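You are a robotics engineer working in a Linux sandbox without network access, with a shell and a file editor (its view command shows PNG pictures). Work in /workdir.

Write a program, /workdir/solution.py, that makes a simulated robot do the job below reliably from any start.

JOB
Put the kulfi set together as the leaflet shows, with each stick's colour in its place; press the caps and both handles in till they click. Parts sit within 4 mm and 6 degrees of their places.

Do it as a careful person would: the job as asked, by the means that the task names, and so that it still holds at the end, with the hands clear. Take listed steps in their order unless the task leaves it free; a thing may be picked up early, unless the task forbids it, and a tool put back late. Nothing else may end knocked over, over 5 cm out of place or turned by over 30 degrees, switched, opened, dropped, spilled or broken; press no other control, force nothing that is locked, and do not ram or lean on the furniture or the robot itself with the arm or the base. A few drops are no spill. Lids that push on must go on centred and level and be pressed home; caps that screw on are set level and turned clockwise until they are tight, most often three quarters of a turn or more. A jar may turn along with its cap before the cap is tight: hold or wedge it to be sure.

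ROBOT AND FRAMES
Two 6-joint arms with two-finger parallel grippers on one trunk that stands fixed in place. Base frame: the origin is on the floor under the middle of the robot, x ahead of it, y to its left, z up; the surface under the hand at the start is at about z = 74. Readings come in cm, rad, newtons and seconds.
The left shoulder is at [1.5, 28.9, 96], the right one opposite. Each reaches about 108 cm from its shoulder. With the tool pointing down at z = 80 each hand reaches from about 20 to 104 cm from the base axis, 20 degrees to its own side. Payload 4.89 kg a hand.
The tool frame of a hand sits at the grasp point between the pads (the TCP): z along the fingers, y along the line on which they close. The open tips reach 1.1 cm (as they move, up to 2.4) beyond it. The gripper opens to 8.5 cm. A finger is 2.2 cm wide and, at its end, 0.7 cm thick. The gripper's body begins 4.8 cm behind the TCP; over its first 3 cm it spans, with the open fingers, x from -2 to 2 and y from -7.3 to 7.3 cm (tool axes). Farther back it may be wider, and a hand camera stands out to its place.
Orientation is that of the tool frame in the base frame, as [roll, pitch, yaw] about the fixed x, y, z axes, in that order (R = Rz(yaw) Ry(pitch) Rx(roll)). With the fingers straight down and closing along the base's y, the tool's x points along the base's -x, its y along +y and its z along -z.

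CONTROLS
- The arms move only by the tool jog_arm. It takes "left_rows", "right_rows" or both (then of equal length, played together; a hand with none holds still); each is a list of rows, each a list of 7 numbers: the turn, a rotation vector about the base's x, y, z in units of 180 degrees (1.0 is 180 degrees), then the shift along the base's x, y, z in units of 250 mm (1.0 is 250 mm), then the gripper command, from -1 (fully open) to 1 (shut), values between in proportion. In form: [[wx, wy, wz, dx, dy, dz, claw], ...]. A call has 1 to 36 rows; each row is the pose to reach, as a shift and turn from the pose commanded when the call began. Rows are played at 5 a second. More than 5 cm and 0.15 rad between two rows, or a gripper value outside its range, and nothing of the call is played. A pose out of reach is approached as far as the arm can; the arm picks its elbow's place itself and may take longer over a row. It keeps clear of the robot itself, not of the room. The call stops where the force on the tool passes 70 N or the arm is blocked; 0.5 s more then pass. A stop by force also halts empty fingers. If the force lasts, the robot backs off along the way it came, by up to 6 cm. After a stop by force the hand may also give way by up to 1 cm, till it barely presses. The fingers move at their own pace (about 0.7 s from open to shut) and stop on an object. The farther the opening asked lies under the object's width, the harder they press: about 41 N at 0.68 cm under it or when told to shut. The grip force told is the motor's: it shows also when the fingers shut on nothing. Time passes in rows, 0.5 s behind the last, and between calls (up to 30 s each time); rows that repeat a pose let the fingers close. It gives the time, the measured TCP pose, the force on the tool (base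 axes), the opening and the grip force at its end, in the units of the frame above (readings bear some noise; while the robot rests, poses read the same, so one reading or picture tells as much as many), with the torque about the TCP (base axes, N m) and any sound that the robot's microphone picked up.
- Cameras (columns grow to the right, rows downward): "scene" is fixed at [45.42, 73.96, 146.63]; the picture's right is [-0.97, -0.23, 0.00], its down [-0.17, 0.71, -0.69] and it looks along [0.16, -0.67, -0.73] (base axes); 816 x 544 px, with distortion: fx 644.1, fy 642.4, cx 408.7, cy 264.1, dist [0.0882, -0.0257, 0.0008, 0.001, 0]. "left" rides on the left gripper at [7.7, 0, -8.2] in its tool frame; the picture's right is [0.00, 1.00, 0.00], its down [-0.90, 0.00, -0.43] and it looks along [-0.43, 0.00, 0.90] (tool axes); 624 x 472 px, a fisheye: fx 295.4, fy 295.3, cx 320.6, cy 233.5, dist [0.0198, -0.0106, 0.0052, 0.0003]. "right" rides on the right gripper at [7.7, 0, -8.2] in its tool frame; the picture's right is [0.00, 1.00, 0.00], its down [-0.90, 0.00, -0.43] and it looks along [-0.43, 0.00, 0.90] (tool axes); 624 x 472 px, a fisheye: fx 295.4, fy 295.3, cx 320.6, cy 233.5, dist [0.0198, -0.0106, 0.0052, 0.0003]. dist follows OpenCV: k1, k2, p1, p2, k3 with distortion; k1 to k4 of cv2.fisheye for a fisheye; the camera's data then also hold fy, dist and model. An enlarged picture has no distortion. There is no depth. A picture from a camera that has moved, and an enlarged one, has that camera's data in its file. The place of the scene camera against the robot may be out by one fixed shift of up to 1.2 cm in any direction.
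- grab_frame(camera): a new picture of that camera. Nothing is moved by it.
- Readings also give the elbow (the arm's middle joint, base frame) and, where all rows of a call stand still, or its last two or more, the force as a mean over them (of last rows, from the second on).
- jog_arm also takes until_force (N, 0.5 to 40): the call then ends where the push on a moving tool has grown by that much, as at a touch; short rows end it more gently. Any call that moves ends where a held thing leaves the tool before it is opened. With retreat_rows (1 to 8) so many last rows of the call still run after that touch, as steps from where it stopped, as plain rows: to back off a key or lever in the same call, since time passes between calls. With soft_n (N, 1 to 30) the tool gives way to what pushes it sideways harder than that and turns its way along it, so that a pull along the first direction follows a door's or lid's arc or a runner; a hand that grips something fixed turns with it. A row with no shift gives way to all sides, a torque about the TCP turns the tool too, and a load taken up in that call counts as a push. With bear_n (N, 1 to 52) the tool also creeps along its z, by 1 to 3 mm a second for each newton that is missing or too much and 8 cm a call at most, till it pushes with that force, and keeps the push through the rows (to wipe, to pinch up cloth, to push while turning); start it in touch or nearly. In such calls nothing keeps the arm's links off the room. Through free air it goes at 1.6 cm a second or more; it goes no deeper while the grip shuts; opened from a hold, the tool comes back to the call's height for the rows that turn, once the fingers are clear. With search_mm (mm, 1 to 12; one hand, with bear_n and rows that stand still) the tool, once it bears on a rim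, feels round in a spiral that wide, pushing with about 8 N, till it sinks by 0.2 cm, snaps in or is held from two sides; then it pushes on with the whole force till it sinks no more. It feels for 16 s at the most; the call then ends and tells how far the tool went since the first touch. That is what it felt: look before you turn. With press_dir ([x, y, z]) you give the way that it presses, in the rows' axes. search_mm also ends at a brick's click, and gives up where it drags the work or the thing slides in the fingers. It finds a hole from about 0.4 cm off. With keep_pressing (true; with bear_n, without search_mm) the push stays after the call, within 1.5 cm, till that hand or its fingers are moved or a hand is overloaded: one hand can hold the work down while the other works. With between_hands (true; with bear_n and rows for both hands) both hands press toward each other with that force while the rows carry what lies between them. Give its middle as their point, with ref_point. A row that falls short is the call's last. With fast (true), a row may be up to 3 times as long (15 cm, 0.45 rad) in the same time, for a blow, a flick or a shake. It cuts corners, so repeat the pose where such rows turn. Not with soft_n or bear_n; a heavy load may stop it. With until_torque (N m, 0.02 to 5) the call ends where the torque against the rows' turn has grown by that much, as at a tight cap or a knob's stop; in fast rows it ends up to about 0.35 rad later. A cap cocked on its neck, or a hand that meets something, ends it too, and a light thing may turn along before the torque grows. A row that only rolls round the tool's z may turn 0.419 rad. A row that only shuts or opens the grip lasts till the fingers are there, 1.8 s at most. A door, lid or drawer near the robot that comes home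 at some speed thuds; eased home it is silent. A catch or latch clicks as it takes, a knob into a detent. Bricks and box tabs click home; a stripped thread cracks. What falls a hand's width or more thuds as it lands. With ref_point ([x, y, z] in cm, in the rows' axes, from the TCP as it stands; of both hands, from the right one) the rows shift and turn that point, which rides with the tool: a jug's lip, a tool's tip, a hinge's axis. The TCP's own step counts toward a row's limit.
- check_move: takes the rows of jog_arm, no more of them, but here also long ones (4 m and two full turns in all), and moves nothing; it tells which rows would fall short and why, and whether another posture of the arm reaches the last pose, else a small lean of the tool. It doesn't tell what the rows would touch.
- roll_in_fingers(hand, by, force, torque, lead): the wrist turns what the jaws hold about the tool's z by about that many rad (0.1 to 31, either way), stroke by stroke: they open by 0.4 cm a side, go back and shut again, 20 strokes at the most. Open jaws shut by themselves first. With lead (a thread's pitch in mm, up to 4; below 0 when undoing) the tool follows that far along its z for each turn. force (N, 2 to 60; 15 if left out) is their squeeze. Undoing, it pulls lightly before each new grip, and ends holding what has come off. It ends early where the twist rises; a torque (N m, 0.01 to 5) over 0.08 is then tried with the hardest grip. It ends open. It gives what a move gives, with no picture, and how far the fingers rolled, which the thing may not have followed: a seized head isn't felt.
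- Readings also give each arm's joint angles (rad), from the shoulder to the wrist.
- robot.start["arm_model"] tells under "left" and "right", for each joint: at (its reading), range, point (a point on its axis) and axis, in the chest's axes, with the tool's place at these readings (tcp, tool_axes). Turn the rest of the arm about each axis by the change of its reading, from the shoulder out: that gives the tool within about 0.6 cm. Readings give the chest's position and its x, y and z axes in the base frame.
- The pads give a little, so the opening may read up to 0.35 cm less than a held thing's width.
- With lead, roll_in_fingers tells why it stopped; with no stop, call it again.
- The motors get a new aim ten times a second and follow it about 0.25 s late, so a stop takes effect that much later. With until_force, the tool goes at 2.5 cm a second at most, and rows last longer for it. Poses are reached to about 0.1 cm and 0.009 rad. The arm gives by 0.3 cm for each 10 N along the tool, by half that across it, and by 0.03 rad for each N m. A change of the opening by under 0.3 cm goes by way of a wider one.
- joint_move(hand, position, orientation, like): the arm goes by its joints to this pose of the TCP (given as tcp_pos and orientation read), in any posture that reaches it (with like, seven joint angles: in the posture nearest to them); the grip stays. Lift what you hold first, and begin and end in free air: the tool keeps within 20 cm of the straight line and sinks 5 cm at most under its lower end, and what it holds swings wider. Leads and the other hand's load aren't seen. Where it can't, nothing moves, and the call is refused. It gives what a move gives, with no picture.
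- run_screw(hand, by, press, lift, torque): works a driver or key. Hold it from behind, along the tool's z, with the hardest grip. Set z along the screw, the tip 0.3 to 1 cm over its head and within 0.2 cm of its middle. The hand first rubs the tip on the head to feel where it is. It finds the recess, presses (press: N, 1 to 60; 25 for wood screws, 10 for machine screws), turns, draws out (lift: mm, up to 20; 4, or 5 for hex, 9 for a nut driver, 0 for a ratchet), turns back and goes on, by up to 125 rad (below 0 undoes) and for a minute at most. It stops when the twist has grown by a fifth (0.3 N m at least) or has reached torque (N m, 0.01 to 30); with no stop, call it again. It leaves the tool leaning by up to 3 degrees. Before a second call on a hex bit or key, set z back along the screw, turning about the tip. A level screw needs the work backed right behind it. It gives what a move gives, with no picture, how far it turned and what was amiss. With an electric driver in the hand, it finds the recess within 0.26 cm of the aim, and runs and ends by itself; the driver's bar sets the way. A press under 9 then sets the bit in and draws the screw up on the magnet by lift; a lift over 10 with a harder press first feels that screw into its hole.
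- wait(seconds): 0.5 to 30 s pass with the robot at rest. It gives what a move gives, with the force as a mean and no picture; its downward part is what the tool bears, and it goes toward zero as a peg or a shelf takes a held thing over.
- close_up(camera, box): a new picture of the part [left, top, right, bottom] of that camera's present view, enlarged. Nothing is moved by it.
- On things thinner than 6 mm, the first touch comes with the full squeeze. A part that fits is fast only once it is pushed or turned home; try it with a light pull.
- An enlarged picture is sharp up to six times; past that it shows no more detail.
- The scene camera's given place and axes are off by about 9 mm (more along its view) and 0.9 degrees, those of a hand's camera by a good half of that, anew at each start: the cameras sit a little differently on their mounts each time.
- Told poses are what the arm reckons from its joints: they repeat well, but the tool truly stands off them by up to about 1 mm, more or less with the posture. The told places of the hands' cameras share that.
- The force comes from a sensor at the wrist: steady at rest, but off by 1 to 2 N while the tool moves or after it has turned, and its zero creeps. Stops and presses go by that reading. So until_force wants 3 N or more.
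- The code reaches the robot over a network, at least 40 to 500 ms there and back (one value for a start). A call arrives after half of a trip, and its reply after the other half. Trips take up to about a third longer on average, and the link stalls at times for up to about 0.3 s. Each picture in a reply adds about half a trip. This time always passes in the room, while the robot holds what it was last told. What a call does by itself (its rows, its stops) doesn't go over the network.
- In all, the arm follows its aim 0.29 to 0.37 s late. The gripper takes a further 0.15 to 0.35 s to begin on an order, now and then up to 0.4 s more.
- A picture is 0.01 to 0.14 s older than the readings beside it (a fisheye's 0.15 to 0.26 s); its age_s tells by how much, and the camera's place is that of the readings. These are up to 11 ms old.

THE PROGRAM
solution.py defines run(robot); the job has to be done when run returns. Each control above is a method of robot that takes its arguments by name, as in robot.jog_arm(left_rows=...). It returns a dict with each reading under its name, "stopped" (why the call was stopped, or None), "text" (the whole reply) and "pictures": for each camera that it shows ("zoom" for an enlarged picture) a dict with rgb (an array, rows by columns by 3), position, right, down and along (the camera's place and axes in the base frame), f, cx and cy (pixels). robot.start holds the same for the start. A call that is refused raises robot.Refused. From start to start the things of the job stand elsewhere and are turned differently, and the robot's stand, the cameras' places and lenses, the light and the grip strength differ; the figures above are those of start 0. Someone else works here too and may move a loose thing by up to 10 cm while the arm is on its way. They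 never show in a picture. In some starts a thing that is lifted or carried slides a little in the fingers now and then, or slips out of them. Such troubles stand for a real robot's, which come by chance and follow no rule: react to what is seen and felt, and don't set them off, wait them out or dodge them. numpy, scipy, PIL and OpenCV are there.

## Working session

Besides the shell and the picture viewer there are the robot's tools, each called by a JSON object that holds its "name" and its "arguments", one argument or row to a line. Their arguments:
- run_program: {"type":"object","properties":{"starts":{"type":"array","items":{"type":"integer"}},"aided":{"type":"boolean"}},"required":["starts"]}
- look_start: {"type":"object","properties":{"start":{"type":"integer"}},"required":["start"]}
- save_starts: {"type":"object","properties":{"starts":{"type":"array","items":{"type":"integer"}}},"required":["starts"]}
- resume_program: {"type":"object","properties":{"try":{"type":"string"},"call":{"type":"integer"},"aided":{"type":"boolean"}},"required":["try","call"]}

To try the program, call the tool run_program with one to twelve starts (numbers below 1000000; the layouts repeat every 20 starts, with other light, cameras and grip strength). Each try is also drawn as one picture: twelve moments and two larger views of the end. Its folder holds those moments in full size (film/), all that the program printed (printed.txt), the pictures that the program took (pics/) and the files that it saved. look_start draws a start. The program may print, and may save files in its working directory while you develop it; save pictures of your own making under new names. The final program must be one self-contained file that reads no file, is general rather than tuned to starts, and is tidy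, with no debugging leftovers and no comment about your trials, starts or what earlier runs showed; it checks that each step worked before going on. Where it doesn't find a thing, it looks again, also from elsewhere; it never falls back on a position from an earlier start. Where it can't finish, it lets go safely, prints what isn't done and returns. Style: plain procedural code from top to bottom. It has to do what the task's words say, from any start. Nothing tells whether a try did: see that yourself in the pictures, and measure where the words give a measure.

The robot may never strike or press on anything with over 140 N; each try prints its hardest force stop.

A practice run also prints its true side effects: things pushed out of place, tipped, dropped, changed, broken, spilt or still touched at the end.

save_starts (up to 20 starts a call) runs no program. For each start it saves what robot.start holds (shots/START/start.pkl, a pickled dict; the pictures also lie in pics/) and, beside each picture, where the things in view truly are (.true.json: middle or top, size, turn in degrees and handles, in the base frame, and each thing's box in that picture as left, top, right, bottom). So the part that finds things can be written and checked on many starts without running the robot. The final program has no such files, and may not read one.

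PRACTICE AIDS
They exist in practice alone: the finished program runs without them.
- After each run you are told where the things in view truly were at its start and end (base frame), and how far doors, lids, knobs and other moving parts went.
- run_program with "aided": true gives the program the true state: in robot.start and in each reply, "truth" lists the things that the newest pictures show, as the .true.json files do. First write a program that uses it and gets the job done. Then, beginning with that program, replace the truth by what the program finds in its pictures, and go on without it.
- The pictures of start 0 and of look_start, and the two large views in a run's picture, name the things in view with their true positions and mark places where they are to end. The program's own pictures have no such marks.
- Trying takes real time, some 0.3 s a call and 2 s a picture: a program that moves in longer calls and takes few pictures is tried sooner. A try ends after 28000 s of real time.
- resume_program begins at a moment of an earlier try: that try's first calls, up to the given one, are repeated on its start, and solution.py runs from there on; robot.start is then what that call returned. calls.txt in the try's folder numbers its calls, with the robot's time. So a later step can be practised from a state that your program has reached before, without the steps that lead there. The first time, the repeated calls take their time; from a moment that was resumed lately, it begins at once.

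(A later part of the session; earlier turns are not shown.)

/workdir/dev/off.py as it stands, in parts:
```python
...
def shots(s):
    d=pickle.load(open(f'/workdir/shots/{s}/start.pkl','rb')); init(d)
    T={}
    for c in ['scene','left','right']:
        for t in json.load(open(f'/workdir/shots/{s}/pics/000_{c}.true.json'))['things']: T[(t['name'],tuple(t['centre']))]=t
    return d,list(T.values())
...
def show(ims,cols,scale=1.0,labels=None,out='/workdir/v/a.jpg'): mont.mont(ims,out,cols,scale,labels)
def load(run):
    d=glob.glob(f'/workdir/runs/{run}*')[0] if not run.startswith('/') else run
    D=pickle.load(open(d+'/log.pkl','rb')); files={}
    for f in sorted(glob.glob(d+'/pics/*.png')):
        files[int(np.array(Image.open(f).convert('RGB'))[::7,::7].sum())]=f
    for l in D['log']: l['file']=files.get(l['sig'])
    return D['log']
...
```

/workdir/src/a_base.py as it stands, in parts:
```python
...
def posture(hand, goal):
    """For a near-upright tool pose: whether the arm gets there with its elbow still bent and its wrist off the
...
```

{"name": "run_program", "arguments": {
  "starts": [0,1,4,7]
}}

```text
start 0: the program ran to its end; ended at 891 s after 398 calls; force stops 0; side effects: pressed on wallx- with the arm or base; picture: runs/009_start0/film.png
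truly, at the start (base frame, cm): kulfi stand middle [59.1, 2.9, 76.8], turned -88.0 degrees; kulfi mould middle [51.2, 42.9, 79.0], turned -87.0 degrees; kulfi stick middle [54.6, -21.1, 79.7], turned -90.0 degrees; kulfi mould middle [51.8, 33.9, 79.0], turned -87.0 degrees; kulfi stick middle [48.1, -15.4, 79.7], turned -90.0 degrees; kulfi mould middle [52.3, 24.9, 79.0], turned -87.0 degrees; kulfi stick middle [48.2, -26.5, 79.7], turned -90.0 degrees; kulfi mould middle [61.2, 43.5, 79.0], turned -87.0 degrees; kulfi stick middle [54.7, -15.4, 79.7], turned -90.0 degrees; kulfi mould middle [61.8, 34.5, 79.0], turned -87.0 degrees; kulfi stick middle [48.2, -21.0, 79.7], turned -90.0 degrees; kulfi mould middle [62.3, 25.5, 79.0], turned -87.0 degrees; kulfi stick middle [54.6, -26.6, 79.7], turned -90.0 degrees; mould cap middle [82.1, -35.1, 75.0], turned -26.0 degrees; mould cap middle [63.1, -27.0, 75.4], turned -90.0 degrees; mould cap middle [62.7, -38.6, 75.4], turned 14.0 degrees
truly, at the end (base frame, cm): kulfi stand middle [59.1, 2.9, 76.8], turned -88.0 degrees; kulfi mould middle [63.1, -3.3, 79.4], turned -131.0 degrees; kulfi stick middle [54.6, -21.1, 79.7], turned -90.0 degrees; kulfi mould middle [62.9, 3.0, 79.4], turned -145.0 degrees; kulfi stick middle [48.1, -15.4, 79.7], turned -90.0 degrees; kulfi mould middle [55.3, 2.8, 79.4], turned -155.0 degrees; kulfi stick middle [48.2, -26.5, 79.7], turned -90.0 degrees; kulfi mould middle [62.7, 9.4, 79.4], turned -140.0 degrees; kulfi stick middle [54.7, -15.4, 79.7], turned -90.0 degrees; kulfi mould middle [55.1, 9.3, 79.4], turned -148.0 degrees; kulfi stick middle [48.2, -21.0, 79.7], turned -90.0 degrees; kulfi mould middle [55.5, -3.5, 79.4], turned -148.0 degrees; kulfi stick middle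 [54.6, -26.6, 79.7], turned -90.0 degrees; mould cap middle [62.9, 3.0, 84.2], turned 13.0 degrees; mould cap middle [63.1, -3.3, 84.2], turned -98.0 degrees; mould cap middle [55.3, 2.8, 84.2], turned 136.0 degrees
Not done: the cap of hole 6 and all later steps
END sim 890 real 1203 cpu 36 pics 109 [2, 2, 2, 2, 2, 1] []

start 1: the program ran to its end; ended at 435 s after 207 calls; force stops 0; side effects: none; picture: runs/009_start1/film.png
truly, at the start (base frame, cm): kulfi stand middle [79.7, 3.3, 76.8], turned 101.0 degrees; kulfi mould middle [62.4, 44.8, 79.0], turned -95.0 degrees; kulfi stick middle [64.6, -21.1, 79.7], turned -90.0 degrees; kulfi mould middle [61.7, 35.9, 79.0], turned -95.0 degrees; kulfi stick middle [58.1, -15.4, 79.7], turned -90.0 degrees; kulfi mould middle [61.0, 26.9, 79.0], turned -95.0 degrees; kulfi stick middle [58.2, -26.5, 79.7], turned -90.0 degrees; kulfi mould middle [72.4, 44.0, 79.0], turned -95.0 degrees; kulfi stick middle [64.7, -15.4, 79.7], turned -90.0 degrees; kulfi mould middle [71.7, 35.0, 79.0], turned -95.0 degrees; kulfi stick middle [58.2, -21.0, 79.7], turned -90.0 degrees; kulfi mould middle [70.9, 26.1, 79.0], turned -95.0 degrees; kulfi stick middle [64.6, -26.6, 79.7], turned -90.0 degrees; mould cap middle [60.7, 8.7, 75.0], turned -97.0 degrees; mould cap middle [71.4, -32.8, 75.4], turned -40.0 degrees; mould cap middle [92.5, -33.8, 75.0], turned -145.0 degrees
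truly, at the end (base frame, cm): kulfi stand middle [79.7, 3.3, 76.8], turned 101.0 degrees; kulfi mould middle [77.3, -3.7, 79.4], turned -143.0 degrees; kulfi stick middle [66.4, -21.5, 79.7], turned -92.0 degrees; kulfi mould middle [74.7, 9.0, 79.4], turned -123.0 degrees; kulfi stick middle [59.9, -15.8, 79.7], turned -92.0 degrees; kulfi mould middle [84.7, -2.3, 79.4], turned -165.0 degrees; kulfi stick middle [59.9, -26.8, 79.7], turned -92.0 degrees; kulfi mould middle [83.5, 4.1, 79.4], turned -120.0 degrees; kulfi stick middle [66.3, -16.0, 79.7], turned -83.0 degrees; kulfi mould middle [65.7, 29.6, 76.0], turned -42.0 degrees; kulfi stick middle [60.0, -21.4, 79.7], turned -89.0 degrees; kulfi mould middle [75.9, 2.7, 79.4], turned -128.0 degrees; kulfi stick middle [66.4, -26.8, 79.7], turned -88.0 degrees; mould cap middle [60.7, 8.7, 75.0], turned -97.0 degrees; mould cap middle [73.1, -32.9, 75.4], turned -40.0 degrees; mould cap middle [92.5, -33.8, 75.0], turned -145.0 degrees
Not done: the mould of hole 6 and all later steps
END sim 435 real 590 cpu 13 pics 62 [1, 1, 1, 1, 1, 0] []

start 4: the program ran to its end; ended at 541 s after 291 calls; force stops 0; side effects: ku cap is still touched; picture: runs/009_start4/film.png
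truly, at the start (base frame, cm): kulfi stand middle [49.1, -1.0, 76.8], turned -150.0 degrees; kulfi mould middle [47.0, 37.9, 79.0], turned -86.0 degrees; kulfi stick middle [49.6, -25.9, 79.7], turned -90.0 degrees; kulfi mould middle [47.7, 28.9, 79.0], turned -86.0 degrees; kulfi stick middle [43.1, -20.6, 79.7], turned -90.0 degrees; kulfi mould middle [48.3, 20.0, 79.0], turned -86.0 degrees; kulfi stick middle [43.0, -31.5, 79.7], turned -90.0 degrees; kulfi mould middle [57.0, 38.6, 79.0], turned -86.0 degrees; kulfi stick middle [49.6, -20.6, 79.7], turned -90.0 degrees; kulfi mould middle [57.6, 29.7, 79.0], turned -86.0 degrees; kulfi stick middle [43.0, -26.0, 79.7], turned -90.0 degrees; kulfi mould middle [58.3, 20.7, 79.0], turned -86.0 degrees; kulfi stick middle [49.6, -31.4, 79.7], turned -90.0 degrees; mould cap middle [67.3, -22.6, 75.4], turned -49.0 degrees; mould cap middle [68.5, -5.7, 75.0], turned -134.0 degrees; mould cap middle [51.9, -54.5, 75.0], turned 124.0 degrees
truly, at the end (base frame, cm): kulfi stand middle [49.1, -1.0, 76.8], turned -150.0 degrees; kulfi mould middle [47.2, 2.4, 79.4], turned -143.0 degrees; kulfi stick middle [49.6, -25.9, 79.7], turned -90.0 degrees; kulfi mould middle [41.7, -0.8, 79.4], turned -152.0 degrees; kulfi stick middle [43.1, -20.6, 79.7], turned -90.0 degrees; kulfi mould middle [51.1, -4.2, 79.4], turned -177.0 degrees; kulfi stick middle [43.0, -31.5, 79.7], turned -90.0 degrees; kulfi mould middle [56.6, -1.0, 79.4], turned -150.0 degrees; kulfi stick middle [49.6, -20.6, 79.7], turned -90.0 degrees; kulfi mould middle [45.6, -7.4, 79.4], turned -155.0 degrees; kulfi stick middle [43.0, -26.0, 79.7], turned -90.0 degrees; kulfi mould middle [52.8, 5.6, 79.4], turned -151.0 degrees; kulfi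 stick middle [49.6, -31.4, 79.7], turned -90.0 degrees; mould cap middle [67.3, -22.6, 75.4], turned -49.0 degrees; mould cap middle [56.6, -1.0, 84.2], turned -120.0 degrees; mould cap middle [51.0, -4.2, 90.9], turned 145.0 degrees
Not done: the cap of hole 2 and all later steps
END sim 541 real 828 cpu 19 pics 84 [2, 1, 1, 1, 1, 1] []

start 7: the program ran to its end; ended at 720 s after 355 calls; force stops 0; side effects: ku stick is still touched; picture: runs/009_start7/film.png
truly, at the start (base frame, cm): kulfi stand middle [65.1, -7.5, 76.8], turned -90.0 degrees; kulfi mould middle [56.9, 34.1, 79.0], turned -96.0 degrees; kulfi stick middle [59.6, -31.1, 79.7], turned -90.0 degrees; kulfi mould middle [55.9, 25.2, 79.0], turned -96.0 degrees; kulfi stick middle [53.1, -25.4, 79.7], turned -90.0 degrees; kulfi mould middle [54.9, 16.2, 79.0], turned -96.0 degrees; kulfi stick middle [53.2, -36.5, 79.7], turned -90.0 degrees; kulfi mould middle [66.8, 33.0, 79.0], turned -96.0 degrees; kulfi stick middle [59.7, -25.4, 79.7], turned -90.0 degrees; kulfi mould middle [65.8, 24.1, 79.0], turned -96.0 degrees; kulfi stick middle [53.2, -31.0, 79.7], turned -90.0 degrees; kulfi mould middle [64.8, 15.1, 79.0], turned -96.0 degrees; kulfi stick middle [59.6, -36.6, 79.7], turned -90.0 degrees; mould cap middle [52.5, -3.0, 75.0], turned 98.0 degrees; mould cap middle [66.4, -25.4, 75.4], turned -17.0 degrees; mould cap middle [71.9, -56.8, 75.0], turned -126.0 degrees
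truly, at the end (base frame, cm): kulfi stand middle [65.1, -7.5, 76.8], turned -90.0 degrees; kulfi mould middle [61.3, -7.4, 79.4], turned -142.0 degrees; kulfi stick middle [59.6, -31.3, 79.7], turned -90.0 degrees; kulfi mould middle [61.3, -13.8, 79.4], turned -143.0 degrees; kulfi stick middle [57.2, -33.0, 101.5], turned -101.0 degrees; kulfi mould middle [68.9, -7.5, 79.4], turned -153.0 degrees; kulfi stick middle [53.3, -36.7, 79.7], turned -90.0 degrees; kulfi mould middle [69.0, -1.0, 79.4], turned -149.0 degrees; kulfi stick middle [59.6, -25.8, 79.7], turned -90.0 degrees; kulfi mould middle [69.0, -13.9, 79.4], turned -147.0 degrees; kulfi stick middle [69.0, -1.1, 83.5], turned -70.0 degrees; kulfi mould middle [61.4, -1.0, 79.4], turned -160.0 degrees; kulfi stick middle [59.6, -36.8, 79.7], turned -90.0 degrees; mould cap middle [69.0, -13.9, 84.2], turned 109.0 degrees; mould cap middle [61.3, -13.8, 84.2], turned -36.0 degrees; mould cap middle [61.3, -7.4, 84.2], turned -21.0 degrees
Not done: the stick of hole 2 and all later steps
END sim 720 real 1093 cpu 24 pics 97 [3, 2, 2, 2, 2, 2] []
```

```bash
cd /workdir && cat > tr.sh <<'EOF'
#!/bin/bash
# tr.sh run from to [width]
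awk -v a=$2 -v b=$3 '{t=substr($1,2)+0; if(t>=a&&t<=b) print}' /workdir/runs/$1/trace.txt | sed -e 's/, /,/g; s/right/R/g; s/left/L/g; s/z\[0.0,0.0,-\?1.0\]//g' | cut -c1-${4:-200}
EOF
chmod +x tr.sh; ./tr.sh 009_start0 400 900 | grep -v "survey\|find_tray\|choose_yaw\|put_in\|pick_up.*True" | head -70
```

```text
[409 #178] track_stand (R <pic 50>) -> True [58.96,2.78,-1.54]
[409 #179] measure_hold (R <pic 51>) -> 0.89 {mould ([0.17,0.09,8.77] z[0.005,-0.005,-1.0]) 3.96}
[409 #179] find_seat (<pic 51> mould 5 [55.33,-3.72,74.74]) -> ([55.34,-3.68,74.74] 0.74) 
[421 #183] JOG R [55.46,-3.51,83.51] F [-0.4,-0.4,0.7] o 3.92 []
[421 #183] insert (R [55.34,-3.68,74.74] 0.86 False) -> (0.00 False) 
[424 #186] check_seated (R mould 5) -> (0.96 [-0.002,0.103,-0.013] [0.009,0.01,1.0]) 
[424 #186] fit_next (mould 5) -> True 
[428 #188] look_again (R {cap ([79.09,-8.78,73.94] ) 0.81}) -> {cap ([79.15,-8.61,73.94] ) 0.79} 
[437 #191] take (R cap ([79.15,-8.61,73.94] ) 4.82) -> True {cap ([0.07,0.0,2.5] z[-0.004,-0.007,-1.0]) 4.82}
[442 #194] track_stand (R <pic 54>) -> True [58.97,2.86,-1.54]
[442 #195] measure_hold (R <pic 55>) -> 0.83 {cap ([0.04,-0.02,2.57] z[-0.015,-0.008,-1.0]) 4.82}
[442 #195] find_seat (<pic 55> cap 0 [62.58,9.37,83.14]) -> ([62.56,9.34,83.14] 0.97) 
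[450 #198] JOG R [62.64,9.39,85.66] F [-0.1,0.5,1.0] o 4.82 ['heard: snap']
[450 #198] insert (R [62.56,9.34,83.14] 0.74 False) -> (-0.05 True) 
[454 #201] check_seated (R cap 0) -> (0.80 [0.04,-0.002,-0.145] [0.001,0.001,1.0]) 
[454 #201] fit_next (cap 0) -> True 
[458 #203] look_again (R {cap ([81.78,-35.34,73.94] ) 0.76}) -> {cap ([81.97,-35.24,73.94] ) 0.83} 
[467 #206] take (R cap ([81.97,-35.24,73.94] ) 4.82) -> True {cap ([0.03,-0.0,2.43] z[-0.005,0.001,-1.0]) 4.82}
[473 #209] track_stand (R <pic 58>) -> True [58.95,2.85,-1.55]
[473 #210] measure_hold (R <pic 59>) -> 0.81 {cap ([-0.08,-0.0,2.49] z[-0.018,0.001,-1.0]) 4.82}
[473 #210] find_seat (<pic 59> cap 1 [62.75,2.95,83.14]) -> ([62.85,2.96,83.14] 1.00) 
[482 #213] JOG R [62.82,2.89,85.62] F [0.0,0.1,0.9] o 4.82 ['heard: snap']
[482 #213] insert (R [62.85,2.96,83.14] 0.77 False) -> (-0.01 True) 
[486 #216] check_seated (R cap 1) -> (0.80 [0.111,0.046,-0.156] [0.002,0.001,1.0]) 
[486 #216] fit_next (cap 1) -> True 
[490 #218] look_again (R {cap ([62.9,-27.12,74.34] ) 0.86}) -> {cap ([62.96,-27.03,74.34] ) 0.80} 
[498 #221] take (R cap ([62.96,-27.03,74.34] ) 4.82) -> True {cap ([-0.01,-0.0,2.49] z[0.0,0.002,-1.0]) 4.79}
[503 #224] track_stand (R <pic 62>) -> True [59.03,2.84,-1.54]
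[503 #225] measure_hold (R <pic 63>) -> 0.81 {cap ([-0.02,0.02,2.57] z[-0.01,0.003,-1.0]) 4.79}
[503 #225] find_seat (<pic 63> cap 2 [63.01,-3.45,83.14]) -> ([63.05,-3.37,83.14] 1.00) 
[512 #228] JOG R [63.02,-3.45,85.69] F [0.0,0.0,0.9] o 4.79 ['heard: snap']
[512 #228] insert (R [63.05,-3.37,83.14] 0.80 False) -> (-0.02 True) 
[516 #231] check_seated (R cap 2) -> (0.83 [0.027,0.086,-0.127] [0.001,0.001,1.0]) 
[516 #231] fit_next (cap 2) -> True 
[519 #233] look_again (R {cap ([64.54,-16.63,74.34] ) 0.78}) -> {cap ([64.58,-16.57,74.34] ) 0.79} 
[527 #236] take (R cap ([64.58,-16.57,74.34] ) 4.82) -> True {cap ([-0.04,0.0,2.5] z[0.0,0.002,-1.0]) 4.72}
[533 #239] track_stand (R <pic 66>) -> True [58.95,2.84,-1.54]
[533 #240] measure_hold (R <pic 67>) -> 0.69 {cap ([-0.04,0.03,2.55] z[-0.012,0.002,-1.0]) 4.72}
[533 #240] find_seat (<pic 67> cap 3 [54.98,9.14,83.14]) -> ([54.93,9.21,83.14] 1.00) 
[541 #243] JOG R [54.89,9.14,85.67] F [0.0,-0.2,1.0] o 4.72 ['heard: snap']
[541 #243] insert (R [54.93,9.21,83.14] 0.81 False) -> (-0.02 True) 
[545 #246] check_seated (R cap 3) -> (0.81 [0.019,0.08,-0.141] [0.001,-0.0,1.0]) 
[545 #246] fit_next (cap 3) -> True 
[550 #247] JOG R [47.87,-46.58,91.2] F [-2.3,-1.6,0.9] o 6.52 ['the R forearm leant on something,up to 57 N','stops so far: 1','stopped in row 14 (R hand): the arm was blocked (forearm on something ou
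[550 #248] look_again (R {cap ([48.02,-48.8,73.94] ) 0.83}) -> {cap ([48.19,-48.75,73.94] ) 0.84} 
[553 #249] JOG R [48.09,-47.9,91.17] F [-2.5,-1.1,0.6] o 6.52 ['the R forearm leant on something,up to 32 N','stops so far: 2','stopped in row 3 (R hand): the arm was blocked (forearm on something out
[557 #250] JOG R [48.17,-46.89,85.79] F [-0.5,-0.9,0.1] o 6.52 ['the R forearm leant on something,up to 53 N','hardest press of base,trunk or arm so far: 48 N','stops so far: 3','stopped in row 13 (R 
[558 #251] JOG R [48.17,-46.91,85.79] F [-0.5,-1.0,0.0] o 6.52 ['hardest press of base,trunk or arm so far: 48 N','stops so far: 3']
[560 #252] JOG R [48.19,-47.93,89.04] F [-0.3,-0.3,-0.5] o 6.52 ['the R forearm leant on something,up to 19 N','hardest press of base,trunk or arm so far: 48 N','stops so far: 4','stopped in row 4 (R 
[563 #253] JOG R [47.94,-46.95,90.93] F [0.0,-0.9,-0.3] o 6.52 ['the R forearm leant on something,up to 80 N','hardest press of base,trunk or arm so far: 79 N','stops so far: 5','stopped in row 3 (R h
[563 #254] look_again (R {cap ([48.19,-48.75,73.94] ) 0.84}) -> {cap ([48.23,-48.75,73.94] ) 0.79} 
[566 #255] JOG R [48.02,-46.65,91.06] F [-0.3,-0.9,-0.1] o 6.52 ['the R forearm leant on something,up to 32 N','hardest press of base,trunk or arm so far: 79 N','stops so far: 6','stopped in row 3 (R 
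[572 #256] JOG R [48.06,-48.16,77.72] F [-1.0,1.6,-1.6] o 6.52 ['the R forearm leant on something,up to 83 N','hardest press of base,trunk or arm so far: 79 N','stops so far: 7','stopped in row 29 (R 
[574 #257] JOG R [48.09,-48.17,77.66] F [0.1,0.0,0.0] o 6.52 ['the R forearm leant on something,up to 38 N','hardest press of base,trunk or arm so far: 79 N','stops so far: 7']
[575 #258] JOG R [48.0,-48.1,79.36] F [0.4,0.2,0.4] o 6.52 ['the R forearm leant on something,up to 23 N','hardest press of base,trunk or arm so far: 79 N','stops so far: 8','stopped in row 3 (R hand)
[577 #259] JOG R [47.95,-48.12,79.99] F [0.4,0.1,0.3] o 6.52 ['the R forearm leant on something,up to 41 N','hardest press of base,trunk or arm so far: 79 N','stops so far: 9','stopped in row 2 (R han
[577 #260] look_again (R {cap ([48.23,-48.75,73.94] ) 0.79}) -> {cap ([48.22,-48.76,73.94] ) 0.88} 
[580 #261] JOG R [48.01,-46.95,83.87] F [0.5,-0.3,0.4] o 6.52 ['the R forearm leant on something,up to 29 N','hardest press of base,trunk or arm so far: 79 N','stops so far: 10','stopped in row 4 (R h
[585 #262] JOG R [48.28,-47.23,76.99] F [0.6,0.0,-0.2] o 6.52 ['the R forearm leant on something,up to 60 N','hardest press of base,trunk or arm so far: 79 N','stops so far: 11','stopped in row 16 (R 
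[586 #263] JOG R [48.29,-47.23,77.0] F [0.3,0.5,-0.5] o 6.52 ['hardest press of base,trunk or arm so far: 79 N','stops so far: 11']
[588 #264] JOG R [48.14,-48.05,85.81] F [-0.1,-0.1,-0.6] o 6.52 ['the R forearm leant on something,up to 20 N','hardest press of base,trunk or arm so far: 79 N','stops so far: 12','stopped in row 6 (R
[590 #265] JOG R [48.05,-48.14,91.14] F [-0.4,0.2,-0.2] o 6.52 ['the R forearm leant on something,up to 56 N','hardest press of base,trunk or arm so far: 79 N','stops so far: 13','stopped in row 4 (R 
[590 #266] look_again (R {cap ([48.22,-48.76,73.94] ) 0.88}) -> {cap ([48.22,-48.77,73.94] ) 0.84} 
[593 #267] JOG R [47.91,-47.07,90.84] F [0.2,-0.3,0.3] o 6.52 ['the R forearm leant on something,up to 82 N','hardest press of base,trunk or arm so far: 81 N','stops so far: 14','stopped in row 3 (R h
[600 #268] JOG R [48.18,-47.2,78.56] F [0.6,-0.4,-0.1] o 6.52 ['the R forearm leant on something,up to 64 N','hardest press of base,trunk or arm so far: 81 N','stops so far: 15','stopped in row 28 (R 
[602 #269] JOG R [48.18,-47.2,78.56] F [0.6,-0.5,-0.2] o 6.52 ['hardest press of base,trunk or arm so far: 81 N','stops so far: 15']
[604 #270] JOG R [48.09,-48.08,87.12] F [0.4,0.0,-0.4] o 6.52 ['the R forearm leant on something,up to 18 N','hardest press of base,trunk or arm so far: 81 N','stops so far: 16','stopped in row 6 (R h
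[604 #270] pick_up (R {cap ([48.02,-48.8,73.94] ) 0.83}) -> False 
[608 #271] JOG R [62.43,-38.78,91.18] F [-2.8,-1.8,0.3] o 6.52 ['the R forearm leant on something,up to 23 N','hardest press of base,trunk or arm so far: 81 N','stops so far: 16']
[608 #272] look_again (R {cap ([62.44,-38.72,74.34] ) 0.82}) -> {cap ([62.62,-38.71,74.34] ) 0.84} 
```

```bash
cd /workdir/dev && cat kin.py; cat > t6.py <<'EOF'
from off import *
d,T=shots(0); m=d['arm_model']['right']
for k in range(7): print(k,m['at'][k],m['range'][k],np.array(m['point'][k])+d['chest position'],m['axis'][k])
print(m['tcp'])
L=load('009_start0')
for l in L:
    if 548<l['time']<600: print(l['time'],l['reply']['right_tcp_pos'],l['reply']['right_joint angles'],l['reply']['right_elbow'],posture('right',l['pic']['tool'])[1])
print(L[-1]['S']['trays'])
ims=[]
for s in (0,1,4,7,12,16): 
    d,T=shots(s); ims.append(d['pictures']['right']['rgb'])
show(ims,3,0.8)
EOF
python t6.py; grep -m2 "blocked" ../runs/009_start0/trace.txt | cut -c1-500
```

```text
import numpy as np, pickle, cv2
from motion0 import rot, rotvec, down, DOWN
M=pickle.load(open('/workdir/shots/0/start.pkl','rb'))['arm_model']
def fk(h,q):
    m=M[h]; R=np.eye(3); t=np.array([0,0,96.0]); A=[];P=[]
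    for a,p,d in zip(m['axis'],m['point'],np.array(q)-m['at']):
        a=np.array(a,float);p=np.array(p,float); A.append(R@a); P.append(R@p+t)
        Q=cv2.Rodrigues(a*d)[0]; t=t+R@(p-Q@p); R=R@Q
    p=R@m['tcp']+t; A=np.array(A);P=np.array(P)
    return p,R@np.array(m['tool_axes']).T,np.vstack([np.cross(A,p-P).T/30,A.T]),P
def ik(h,p,R,q):
    q=np.array(q,float)
    for _ in range(60):
        a,B,J,_P=fk(h,q); e=np.r_[(p-a)/30,rotvec(R@B.T)]
        if np.linalg.norm(e)<1e-3: break
        d=J.T@np.linalg.solve(J@J.T+1e-3*np.eye(6),e); q+=d*min(1,0.3/abs(d).max())
    return q,np.linalg.norm(e)
def frame(z,x):
    z=np.array(z,float);z/=np.linalg.norm(z); x=np.array(x,float); x=x-z*(x@z); x/=np.linalg.norm(x); return np.c_[x,np.cross(z,x),z]
if __name__=='__main__':
    np.set_printoptions(precision=2,suppress=True,linewidth=150)
    for H in ([50,0,96],[60,10,96],[50,20,96],[70,0,96]):
      for psi in(-35,-20,0,20,35):
        a=np.array([np.sin(np.radians(psi)),-np.cos(np.radians(psi)),0]); out=[]
        for h,z,x,p0 in(('left',a,np.cross(a,[0,0,1]),[57,34,96]),('right',-a,[0,0,1],[60,0,96])):
            q,_=ik(h,np.array(p0,float),DOWN,M[h]['at']); R=frame(z,x); w=rotvec(R@DOWN.T); p=np.array(H)-3.5*z; mx=0
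            for s in np.linspace(0,1,16)[1:]:
                q2,e=ik(h,p0+(p-p0)*s,rot(w*s)@DOWN,q); mx=max(mx,abs(q2-q).max()); q=q2
            out+=[q[[0,1,3,4,5,6]],round(mx,2),round(e,3),fk(h,q)[3][4].round()]
        print(H,psi,*out)
0 -0.21729 [-2.96706, 2.96706] [  6.02 -42.    95.99] [0.0, 0.0, 1.0]
1 -0.20804 [-1.65806, 1.95477] [  9.   -28.52  95.99] [0.2156, 0.9765, 0.0]
2 0.0 [0.0, 0.0] [  9.   -28.52  95.99] [0.0, 0.0, 0.0]
3 2.02458 [0.03491, 2.86234] [ -2.4  -39.42 137.57] [0.2156, 0.9765, 0.0]
4 1.81619 [-1.15192, 4.76475] [ 34.73 -47.62 128.04] [-0.2156, -0.9765, 0.0]
5 1.5701 [-2.96706, 2.96706] [ 37.46 -35.22 128.04] [-0.9765, 0.2156, 0.0003]
6 -0.21572 [-3.05433, 3.05433] [ 47.23 -37.37 118.03] [-0.0002, 0.0007, -1.0]
[47.2, -37.36, 7.84]
550.5 [47.87, -46.58, 91.2] [-0.436, -0.04, 0.0, 2.239, 2.194, 1.566, -0.29] [4.7, -40.6, 138.49] [ 29.457 -52.955 119.636]
562.6 [47.94, -46.95, 90.93] [-0.44, -0.033, 0.0, 2.241, 2.204, 1.571, -0.297] [5.0, -40.77, 138.48] [ 29.501 -53.083 119.329]
576.6 [47.95, -48.12, 79.99] [-0.464, 0.225, 0.0, 2.354, 2.574, 1.574, -0.311] [14.78, -45.59, 137.38] [ 29.442 -53.737 108.402]
590.3 [48.05, -48.14, 91.14] [-0.466, -0.033, 0.0, 2.238, 2.213, 1.573, -0.309] [5.1, -40.81, 138.51] [ 29.228 -53.607 119.372]
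{'right': array([ 59.393, -27.167,   0.   ]), 'left': array([61.878, 34.457,  0.06 ])}
[550 #247] JOG right [47.87, -46.58, 91.2] F [-2.3, -1.6, 0.9] o 6.52 ['the right forearm leant on something, up to 57 N', 'stops so far: 1', 'stopped in row 14 (right hand): the arm was blocked (forearm on something outside); the commanded pose is now the measured one']
[553 #249] JOG right [48.09, -47.9, 91.17] F [-2.5, -1.1, 0.6] o 6.52 ['the right forearm leant on something, up to 32 N', 'stops so far: 2', 'stopped in row 3 (right hand): the arm was blocked (forearm on something outside); the commanded pose is now the measured one']
```

View /workdir/v/a.jpg

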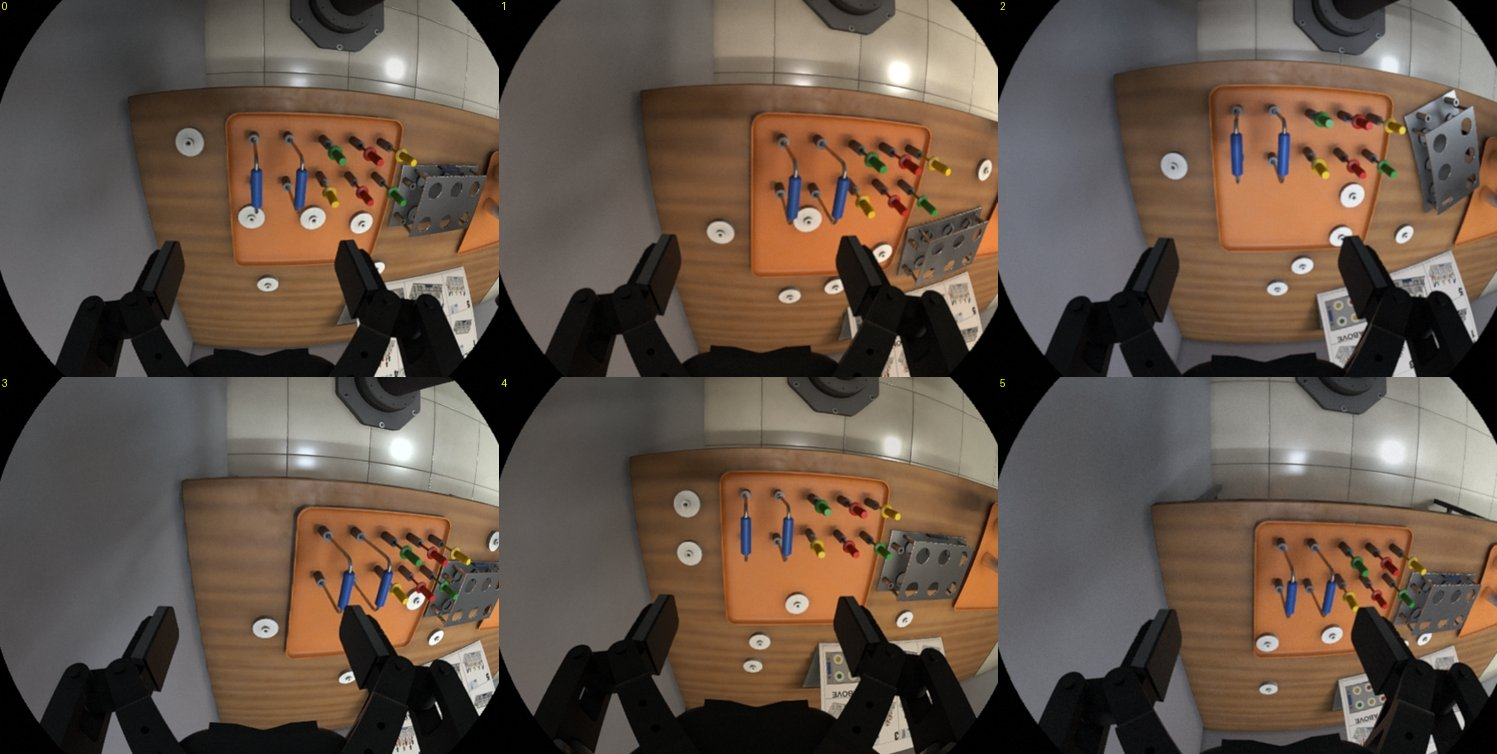

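```bash
cd /workdir && F='survey\|find_tray\|choose_yaw\|pick_up.*True\|fit_next\|track_stand.*True'; echo S1; grep -n "JOG" runs/009_start1/trace.txt | grep -v "\[\]$" | cut -c1-300; ./tr.sh 009_start1 0 440 | grep -v "$F" | grep -B6 -A4 "False$\|False $\|None" | grep -v "insert\|JOG.*\[\]\|put_in.*True\|find_seat\|check_seated" | head -24; echo S4; ./tr.sh 009_start4 395 480 | grep -v "$F" | head -30; echo S7; ./tr.sh 009_start7 585 690 | grep -v "$F" | head -36
```

```text
S1
71:[330 #147] JOG right [81.08, 3.1, 99.7] F [2.0, -1.2, 0.2] o 4.0 ['right hand out of reach, approached as far as the arm can: row 23 (row 23: joint 3 at its end (1 is at the shoulder); short by 1.0 cm and 0.105 rad)']
83:[360 #163] JOG right [83.33, 3.92, 93.58] F [0.2, 0.0, -0.1] o 5.97 ['right hand out of reach, approached as far as the arm can: row 1 (row 1: joint 3 at its end (1 is at the shoulder); short by 2.0 cm and 0.0 rad)']
84:[366 #165] JOG right [79.42, 15.39, 90.54] F [-0.9, -0.7, -3.4] o 5.97 ['the right forearm leant on something, up to 71 N', 'hardest press of base, trunk or arm so far: 68 N', 'stops so far: 1', 'stopped in row 19 (right hand): the arm was blocked (forearm on something outside); the commanded pos
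85:[367 #166] JOG right [79.14, 16.07, 90.59] F [-0.3, -0.6, 0.2] o 5.97 ['the right forearm leant on something, up to 58 N', 'hardest press of base, trunk or arm so far: 68 N', 'stops so far: 2', 'stopped in row 4 (right hand): the arm was blocked; the commanded pose is now the measured one']
86:[368 #167] JOG right [79.14, 16.08, 90.59] F [0.1, -0.5, -0.3] o 5.97 ['hardest press of base, trunk or arm so far: 68 N', 'stops so far: 2']
87:[373 #168] JOG right [70.6, -12.32, 101.97] F [-1.7, 1.3, 2.7] o 5.97 ['hardest press of base, trunk or arm so far: 68 N', 'stops so far: 2']
88:[377 #170] JOG right [71.05, 0.72, 96.34] F [-2.1, 1.5, 1.2] o 5.97 ['the right forearm leant on something, up to 32 N', 'hardest press of base, trunk or arm so far: 68 N', 'stops so far: 3', 'stopped in row 11 (right hand): the arm was blocked (forearm on something outside); the commanded pose i
89:[379 #171] JOG right [71.23, 1.12, 97.37] F [0.3, 0.3, 0.1] o 5.97 ['the right forearm leant on something, up to 73 N', 'hardest press of base, trunk or arm so far: 70 N', 'stops so far: 4', 'stopped in row 3 (right hand): the arm was blocked (forearm on something outside); the commanded pose is 
90:[380 #172] JOG right [71.24, 1.08, 97.41] F [0.1, 0.2, -0.3] o 5.97 ['the right forearm leant on something, up to 15 N', 'hardest press of base, trunk or arm so far: 70 N', 'stops so far: 4']
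91:[384 #173] JOG right [70.56, -12.26, 101.82] F [0.8, 0.2, 1.5] o 5.97 ['the right forearm leant on something, up to 14 N', 'hardest press of base, trunk or arm so far: 70 N', 'stops so far: 4']
92:[388 #175] JOG right [71.13, 1.35, 97.71] F [-0.4, 1.0, -5.0] o 5.97 ['the right forearm leant on something, up to 162 N', 'hardest press of base, trunk or arm so far: 111 N', 'stops so far: 5', 'stopped in row 11 (right hand): the arm was blocked (forearm on something outside); the commanded pos
93:[389 #176] JOG right [71.29, 1.81, 98.85] F [0.0, 0.0, 1.0] o 5.97 ['the right forearm leant on something, up to 74 N', 'hardest press of base, trunk or arm so far: 111 N', 'stops so far: 6', 'stopped in row 3 (right hand): the arm was blocked (forearm on something outside); the commanded pose is
94:[390 #177] JOG right [71.27, 1.84, 98.87] F [-0.2, -0.3, 0.8] o 5.97 ['the right forearm leant on something, up to 12 N', 'hardest press of base, trunk or arm so far: 111 N', 'stops so far: 6']
95:[394 #178] JOG right [70.61, -12.35, 101.83] F [0.3, 0.7, 1.6] o 5.97 ['the right forearm leant on something, up to 12 N', 'hardest press of base, trunk or arm so far: 111 N', 'stops so far: 6']
97:[399 #179] JOG right [65.04, -32.99, 106.95] F [2.1, -0.4, 1.1] o 5.97 ['hardest press of base, trunk or arm so far: 111 N', 'stops so far: 6']
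98:[401 #180] JOG left [78.26, 34.37, 103.95] F [-0.1, -0.2, 0.1] o 8.53 ['heard: thud', 'hardest press of base, trunk or arm so far: 111 N', 'stops so far: 6']
100:[404 #182] JOG left [63.5, 34.63, 103.93] F [0.2, -0.1, 0.6] o 8.53 ['hardest press of base, trunk or arm so far: 111 N', 'stops so far: 6']
101:[406 #184] JOG left [73.47, 42.68, 103.99] F [-0.2, 0.5, -0.1] o 8.53 ['hardest press of base, trunk or arm so far: 111 N', 'stops so far: 6']
103:[410 #186] JOG left [80.88, 19.48, 96.46] F [0.8, 0.5, 0.2] o 5.05 ['hardest press of base, trunk or arm so far: 111 N', 'stops so far: 6']
106:[413 #189] JOG left [82.43, 26.01, 103.99] F [-0.3, -0.5, -0.1] o 8.53 ['hardest press of base, trunk or arm so far: 111 N', 'stops so far: 6']
108:[415 #191] JOG left [67.68, 26.08, 103.98] F [0.3, -0.6, -0.2] o 8.53 ['hardest press of base, trunk or arm so far: 111 N', 'stops so far: 6']
109:[418 #193] JOG left [77.67, 34.07, 103.89] F [-0.3, -0.4, 0.1] o 8.53 ['hardest press of base, trunk or arm so far: 111 N', 'stops so far: 6']
111:[420 #195] JOG left [85.02, 34.88, 103.95] F [0.0, -0.2, -0.6] o 8.53 ['hardest press of base, trunk or arm so far: 111 N', 'stops so far: 6']
113:[423 #197] JOG left [70.2, 35.38, 103.94] F [0.3, -0.7, -0.5] o 8.53 ['hardest press of base, trunk or arm so far: 111 N', 'stops so far: 6']
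114:[425 #199] JOG left [80.18, 43.4, 103.93] F [0.3, -0.5, 0.2] o 8.53 ['hardest press of base, trunk or arm so far: 111 N', 'stops so far: 6']
116:[428 #201] JOG left [77.0, 30.1, 103.95] F [0.0, 0.1, -0.2] o 8.53 ['hardest press of base, trunk or arm so far: 111 N', 'stops so far: 6']
118:[430 #203] JOG left [62.24, 30.22, 103.92] F [0.4, -0.4, -0.4] o 8.53 ['hardest press of base, trunk or arm so far: 111 N', 'stops so far: 6']
119:[433 #205] JOG left [72.21, 38.09, 104.03] F [-0.3, -0.1, 0.0] o 8.53 ['hardest press of base, trunk or arm so far: 111 N', 'stops so far: 6']
122:[435 #207] JOG right [65.01, -32.96, 106.91] F [2.5, -0.2, 1.4] o 5.97 ['hardest press of base, trunk or arm so far: 111 N', 'stops so far: 6']
[380 #172] JOG R [71.24,1.08,97.41] F [0.1,0.2,-0.3] o 5.97 ['the R forearm leant on something,up to 15 N','hardest press of base,trunk or arm so far: 70 N','stops so far: 4']
[384 #173] JOG R [70.56,-12.26,101.82] F [0.8,0.2,1.5] o 5.97 ['the R forearm leant on something,up to 14 N','hardest press of base,trunk or arm so far: 70 N','stops so far: 4']
[388 #175] JOG R [71.13,1.35,97.71] F [-0.4,1.0,-5.0] o 5.97 ['the R forearm leant on something,up to 162 N','hardest press of base,trunk or arm so far: 111 N','stops so far: 5','stopped in row 11 (R 
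[389 #176] JOG R [71.29,1.81,98.85] F [0.0,0.0,1.0] o 5.97 ['the R forearm leant on something,up to 74 N','hardest press of base,trunk or arm so far: 111 N','stops so far: 6','stopped in row 3 (R hand
[390 #177] JOG R [71.27,1.84,98.87] F [-0.2,-0.3,0.8] o 5.97 ['the R forearm leant on something,up to 12 N','hardest press of base,trunk or arm so far: 111 N','stops so far: 6']
[394 #178] JOG R [70.61,-12.35,101.83] F [0.3,0.7,1.6] o 5.97 ['the R forearm leant on something,up to 12 N','hardest press of base,trunk or arm so far: 111 N','stops so far: 6']
[394 #178] hand_over () -> False 
[399 #179] JOG R [65.04,-32.99,106.95] F [2.1,-0.4,1.1] o 5.97 ['hardest press of base,trunk or arm so far: 111 N','stops so far: 6']
[401 #180] JOG L [78.26,34.37,103.95] F [-0.1,-0.2,0.1] o 8.53 ['heard: thud','hardest press of base,trunk or arm so far: 111 N','stops so far: 6']
[404 #182] JOG L [63.5,34.63,103.93] F [0.2,-0.1,0.6] o 8.53 ['hardest press of base,trunk or arm so far: 111 N','stops so far: 6']
[406 #184] JOG L [73.47,42.68,103.99] F [-0.2,0.5,-0.1] o 8.53 ['hardest press of base,trunk or arm so far: 111 N','stops so far: 6']
[410 #186] JOG L [80.88,19.48,96.46] F [0.8,0.5,0.2] o 5.05 ['hardest press of base,trunk or arm so far: 111 N','stops so far: 6']
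[410 #188] look_again (L {mould ([80.83,19.48,83.55] ) 0.26}) -> None 
[410 #188] pick_up (L {mould ([80.83,19.48,83.55] ) 0.26}) -> False 
[413 #189] JOG L [82.43,26.01,103.99] F [-0.3,-0.5,-0.1] o 8.53 ['hardest press of base,trunk or arm so far: 111 N','stops so far: 6']
[415 #191] JOG L [67.68,26.08,103.98] F [0.3,-0.6,-0.2] o 8.53 ['hardest press of base,trunk or arm so far: 111 N','stops so far: 6']
[418 #193] JOG L [77.67,34.07,103.89] F [-0.3,-0.4,0.1] o 8.53 ['hardest press of base,trunk or arm so far: 111 N','stops so far: 6']
[420 #195] JOG L [85.02,34.88,103.95] F [0.0,-0.2,-0.6] o 8.53 ['hardest press of base,trunk or arm so far: 111 N','stops so far: 6']
S4
[396 #208] measure_hold (R <pic 65>) -> 0.72 {mould ([-0.18,-0.15,8.65] z[-0.0,0.015,-1.0]) 4.00}
[396 #208] find_seat (<pic 65> mould 5 [41.8,-0.77,74.78]) -> ([41.8,-0.76,74.78] 0.76) 
[406 #212] JOG R [41.6,-0.87,83.53] F [-0.1,0.2,0.1] o 4.0 []
[406 #212] insert (R [41.8,-0.76,74.78] 0.86 False) -> (0.10 False) 
[410 #214] put_in (R 5) -> True 
[410 #215] check_seated (R mould 5) -> (0.87 [-0.056,0.087,0.049] [0.004,0.01,1.0]) 
[414 #217] look_again (R {cap ([68.37,-5.69,73.98] ) 0.90}) -> {cap ([68.58,-5.54,73.98] ) 0.73} 
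[421 #220] take (R cap ([68.58,-5.54,73.98] ) 4.82) -> True {cap ([-0.02,-0.0,2.44] z[-0.004,-0.006,-1.0]) 4.68}
[426 #224] measure_hold (R <pic 69>) -> 0.77 {cap ([-0.19,0.01,2.46] z[-0.017,-0.004,-1.0]) 4.68}
[426 #224] find_seat (<pic 69> cap 0 [56.7,-0.87,83.18]) -> ([56.73,-0.85,83.18] 1.00) 
[433 #227] JOG R [56.58,-1.05,85.66] F [0.1,0.1,1.1] o 4.68 ['heard: snap']
[433 #227] insert (R [56.73,-0.85,83.18] 0.78 False) -> (0.03 True) 
[437 #229] put_in (R 0) -> True 
[437 #230] check_seated (R cap 0) -> (0.82 [0.055,0.079,-0.098] [0.002,0.001,1.0]) 
[441 #232] look_again (R {cap ([83.07,-34.91,73.98] ) 0.75}) -> {cap ([83.24,-34.86,73.98] ) 0.79} 
[449 #235] take (R cap ([83.24,-34.86,73.98] ) 4.82) -> True {cap ([0.01,-0.0,2.47] z[0.003,0.004,-1.0]) 4.72}
[454 #239] measure_hold (R <pic 73>) -> 0.30 {cap ([0.14,0.02,2.45] z[0.013,0.009,-1.0]) 4.72}
[454 #239] find_seat (<pic 73> cap 1 [51.11,-4.06,83.18]) -> ([51.2,-4.02,83.18] 1.00) 
[461 #242] JOG R [51.4,-3.91,85.82] F [-0.1,-0.7,1.8] o 4.68 []
[463 #243] JOG R [51.41,-3.94,85.82] F [-0.5,0.2,1.8] o 4.68 []
[466 #244] JOG R [51.4,-3.91,85.79] F [0.4,-0.3,2.1] o 4.68 []
[466 #244] insert (R [51.2,-4.02,83.18] 0.70 False) -> (0.16 False) 
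[469 #248] measure_hold (R <pic 75>) -> 0.28 {cap ([0.14,0.02,2.45] z[0.013,0.009,-1.0]) 4.72}
[469 #248] find_seat (<pic 75> cap 1 [51.13,-4.1,83.18]) -> ([51.18,-4.01,83.18] 0.97) 
[476 #251] JOG R [51.41,-3.96,85.75] F [0.1,0.3,1.5] o 4.68 []
[478 #252] JOG R [51.39,-3.97,85.75] F [-0.2,-0.1,2.3] o 4.68 []
S7
[585 #281] measure_hold (R <pic 76>) -> 0.91 {stick ([0.28,-0.07,10.08] z[-0.029,0.001,-1.0]) 1.28}
[585 #281] find_seat (<pic 76> stick 0 [68.89,-1.2,78.19]) -> ([68.88,-1.21,78.19] 0.83) 
[596 #285] JOG R [68.83,-1.18,88.26] F [1.0,-0.1,0.2] o 1.28 []
[596 #285] insert (R [68.88,-1.21,78.19] 0.58 False) -> (-0.01 False) 
[600 #287] put_in (R 0) -> True 
[600 #288] check_seated (R stick 0) -> (0.94 [0.07,0.042,-0.049] [0.001,-0.003,1.0]) 
[603 #290] look_again (R {stick ([52.96,-25.57,74.39] z[0.007,0.012,1.0]) 0.92 yellow}) -> {stick ([52.97,-25.73,74.39] z[0.004,-0.014,1.0]) 0.92 yellow} 
[611 #293] take (R stick ([52.97,-25.73,74.39] z[0.004,-0.014,1.0]) 1.33) -> True {stick ([-0.05,0.0,10.12] z[0.006,-0.004,-1.0]) 1.31}
[616 #297] measure_hold (R <pic 80>) -> 0.44 {stick ([-0.03,-0.02,10.12] z[0.0,-0.003,-1.0]) 1.31}
[616 #297] find_seat (<pic 80> stick 1 [68.81,-7.62,78.19]) -> ([68.82,-7.65,78.19] 0.81) 
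[618 #299] measure_hold (R <pic 81>) -> 0.52 {stick ([-0.04,-0.01,10.11] z[-0.002,-0.005,-1.0]) 1.31}
[618 #299] find_seat (<pic 81> stick 1 [68.82,-7.65,78.19]) -> ([68.84,-7.66,78.19] 0.72) 
[628 #303] JOG R [68.81,-7.63,89.22] F [-0.7,0.1,2.0] o 1.28 []
[628 #303] insert (R [68.84,-7.66,78.19] 0.50 False) -> (0.92 False) 
[633 #307] measure_hold (R <pic 83>) -> 0.56 {stick ([-0.06,-0.05,10.12] z[0.001,-0.002,-1.0]) 1.31}
[633 #307] find_seat (<pic 83> stick 1 [68.8,-7.64,78.19]) -> ([68.82,-7.67,78.19] 0.81) 
[636 #309] measure_hold (R <pic 84>) -> 0.49 {stick ([-0.09,-0.06,10.11] z[0.001,-0.001,-1.0]) 1.31}
[636 #309] find_seat (<pic 84> stick 1 [68.82,-7.67,78.19]) -> ([68.87,-7.65,78.19] 0.72) 
[646 #313] JOG R [68.77,-7.57,89.22] F [-0.2,0.6,1.5] o 1.28 []
[646 #313] insert (R [68.87,-7.65,78.19] 0.50 False) -> (0.92 False) 
[651 #317] measure_hold (R <pic 86>) -> 0.55 {stick ([-0.13,-0.07,10.12] z[0.007,-0.001,-1.0]) 1.31}
[651 #317] find_seat (<pic 86> stick 1 [68.83,-7.62,78.19]) -> ([68.84,-7.64,78.19] 0.80) 
[653 #319] measure_hold (R <pic 87>) -> 0.53 {stick ([-0.08,-0.09,10.12] z[0.001,0.0,-1.0]) 1.31}
[653 #319] find_seat (<pic 87> stick 1 [68.84,-7.64,78.19]) -> ([68.85,-7.65,78.19] 0.73) 
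[663 #323] JOG R [68.78,-7.63,89.2] F [0.2,0.3,1.4] o 1.28 []
[663 #323] insert (R [68.85,-7.65,78.19] 0.50 True) -> (0.90 False) 
[668 #327] measure_hold (R <pic 89>) -> 0.54 {stick ([-0.08,-0.08,10.12] z[0.001,-0.001,-1.0]) 1.31}
[668 #327] find_seat (<pic 89> stick 1 [68.81,-7.62,78.19]) -> ([68.85,-7.65,78.19] 0.76) 
[670 #329] measure_hold (R <pic 90>) -> 0.51 {stick ([-0.09,-0.03,10.12] z[0.003,-0.005,-1.0]) 1.31}
[670 #329] find_seat (<pic 90> stick 1 [68.85,-7.65,78.19]) -> ([68.81,-7.64,78.19] 0.74) 
[680 #333] JOG R [68.72,-7.53,89.22] F [0.0,-1.2,2.3] o 1.28 []
[680 #333] insert (R [68.81,-7.64,78.19] 0.50 True) -> (0.91 False) 
[685 #337] measure_hold (R <pic 92>) -> 0.48 {stick ([-0.06,-0.08,10.12] z[-0.0,-0.001,-1.0]) 1.31}
[685 #337] find_seat (<pic 92> stick 1 [68.79,-7.62,78.19]) -> ([68.82,-7.65,78.19] 0.84) 
[688 #339] measure_hold (R <pic 93>) -> 0.47 {stick ([-0.08,-0.1,10.11] z[-0.004,0.001,-1.0]) 1.31}
[688 #339] find_seat (<pic 93> stick 1 [68.82,-7.65,78.19]) -> ([68.83,-7.67,78.19] 0.76) 
```

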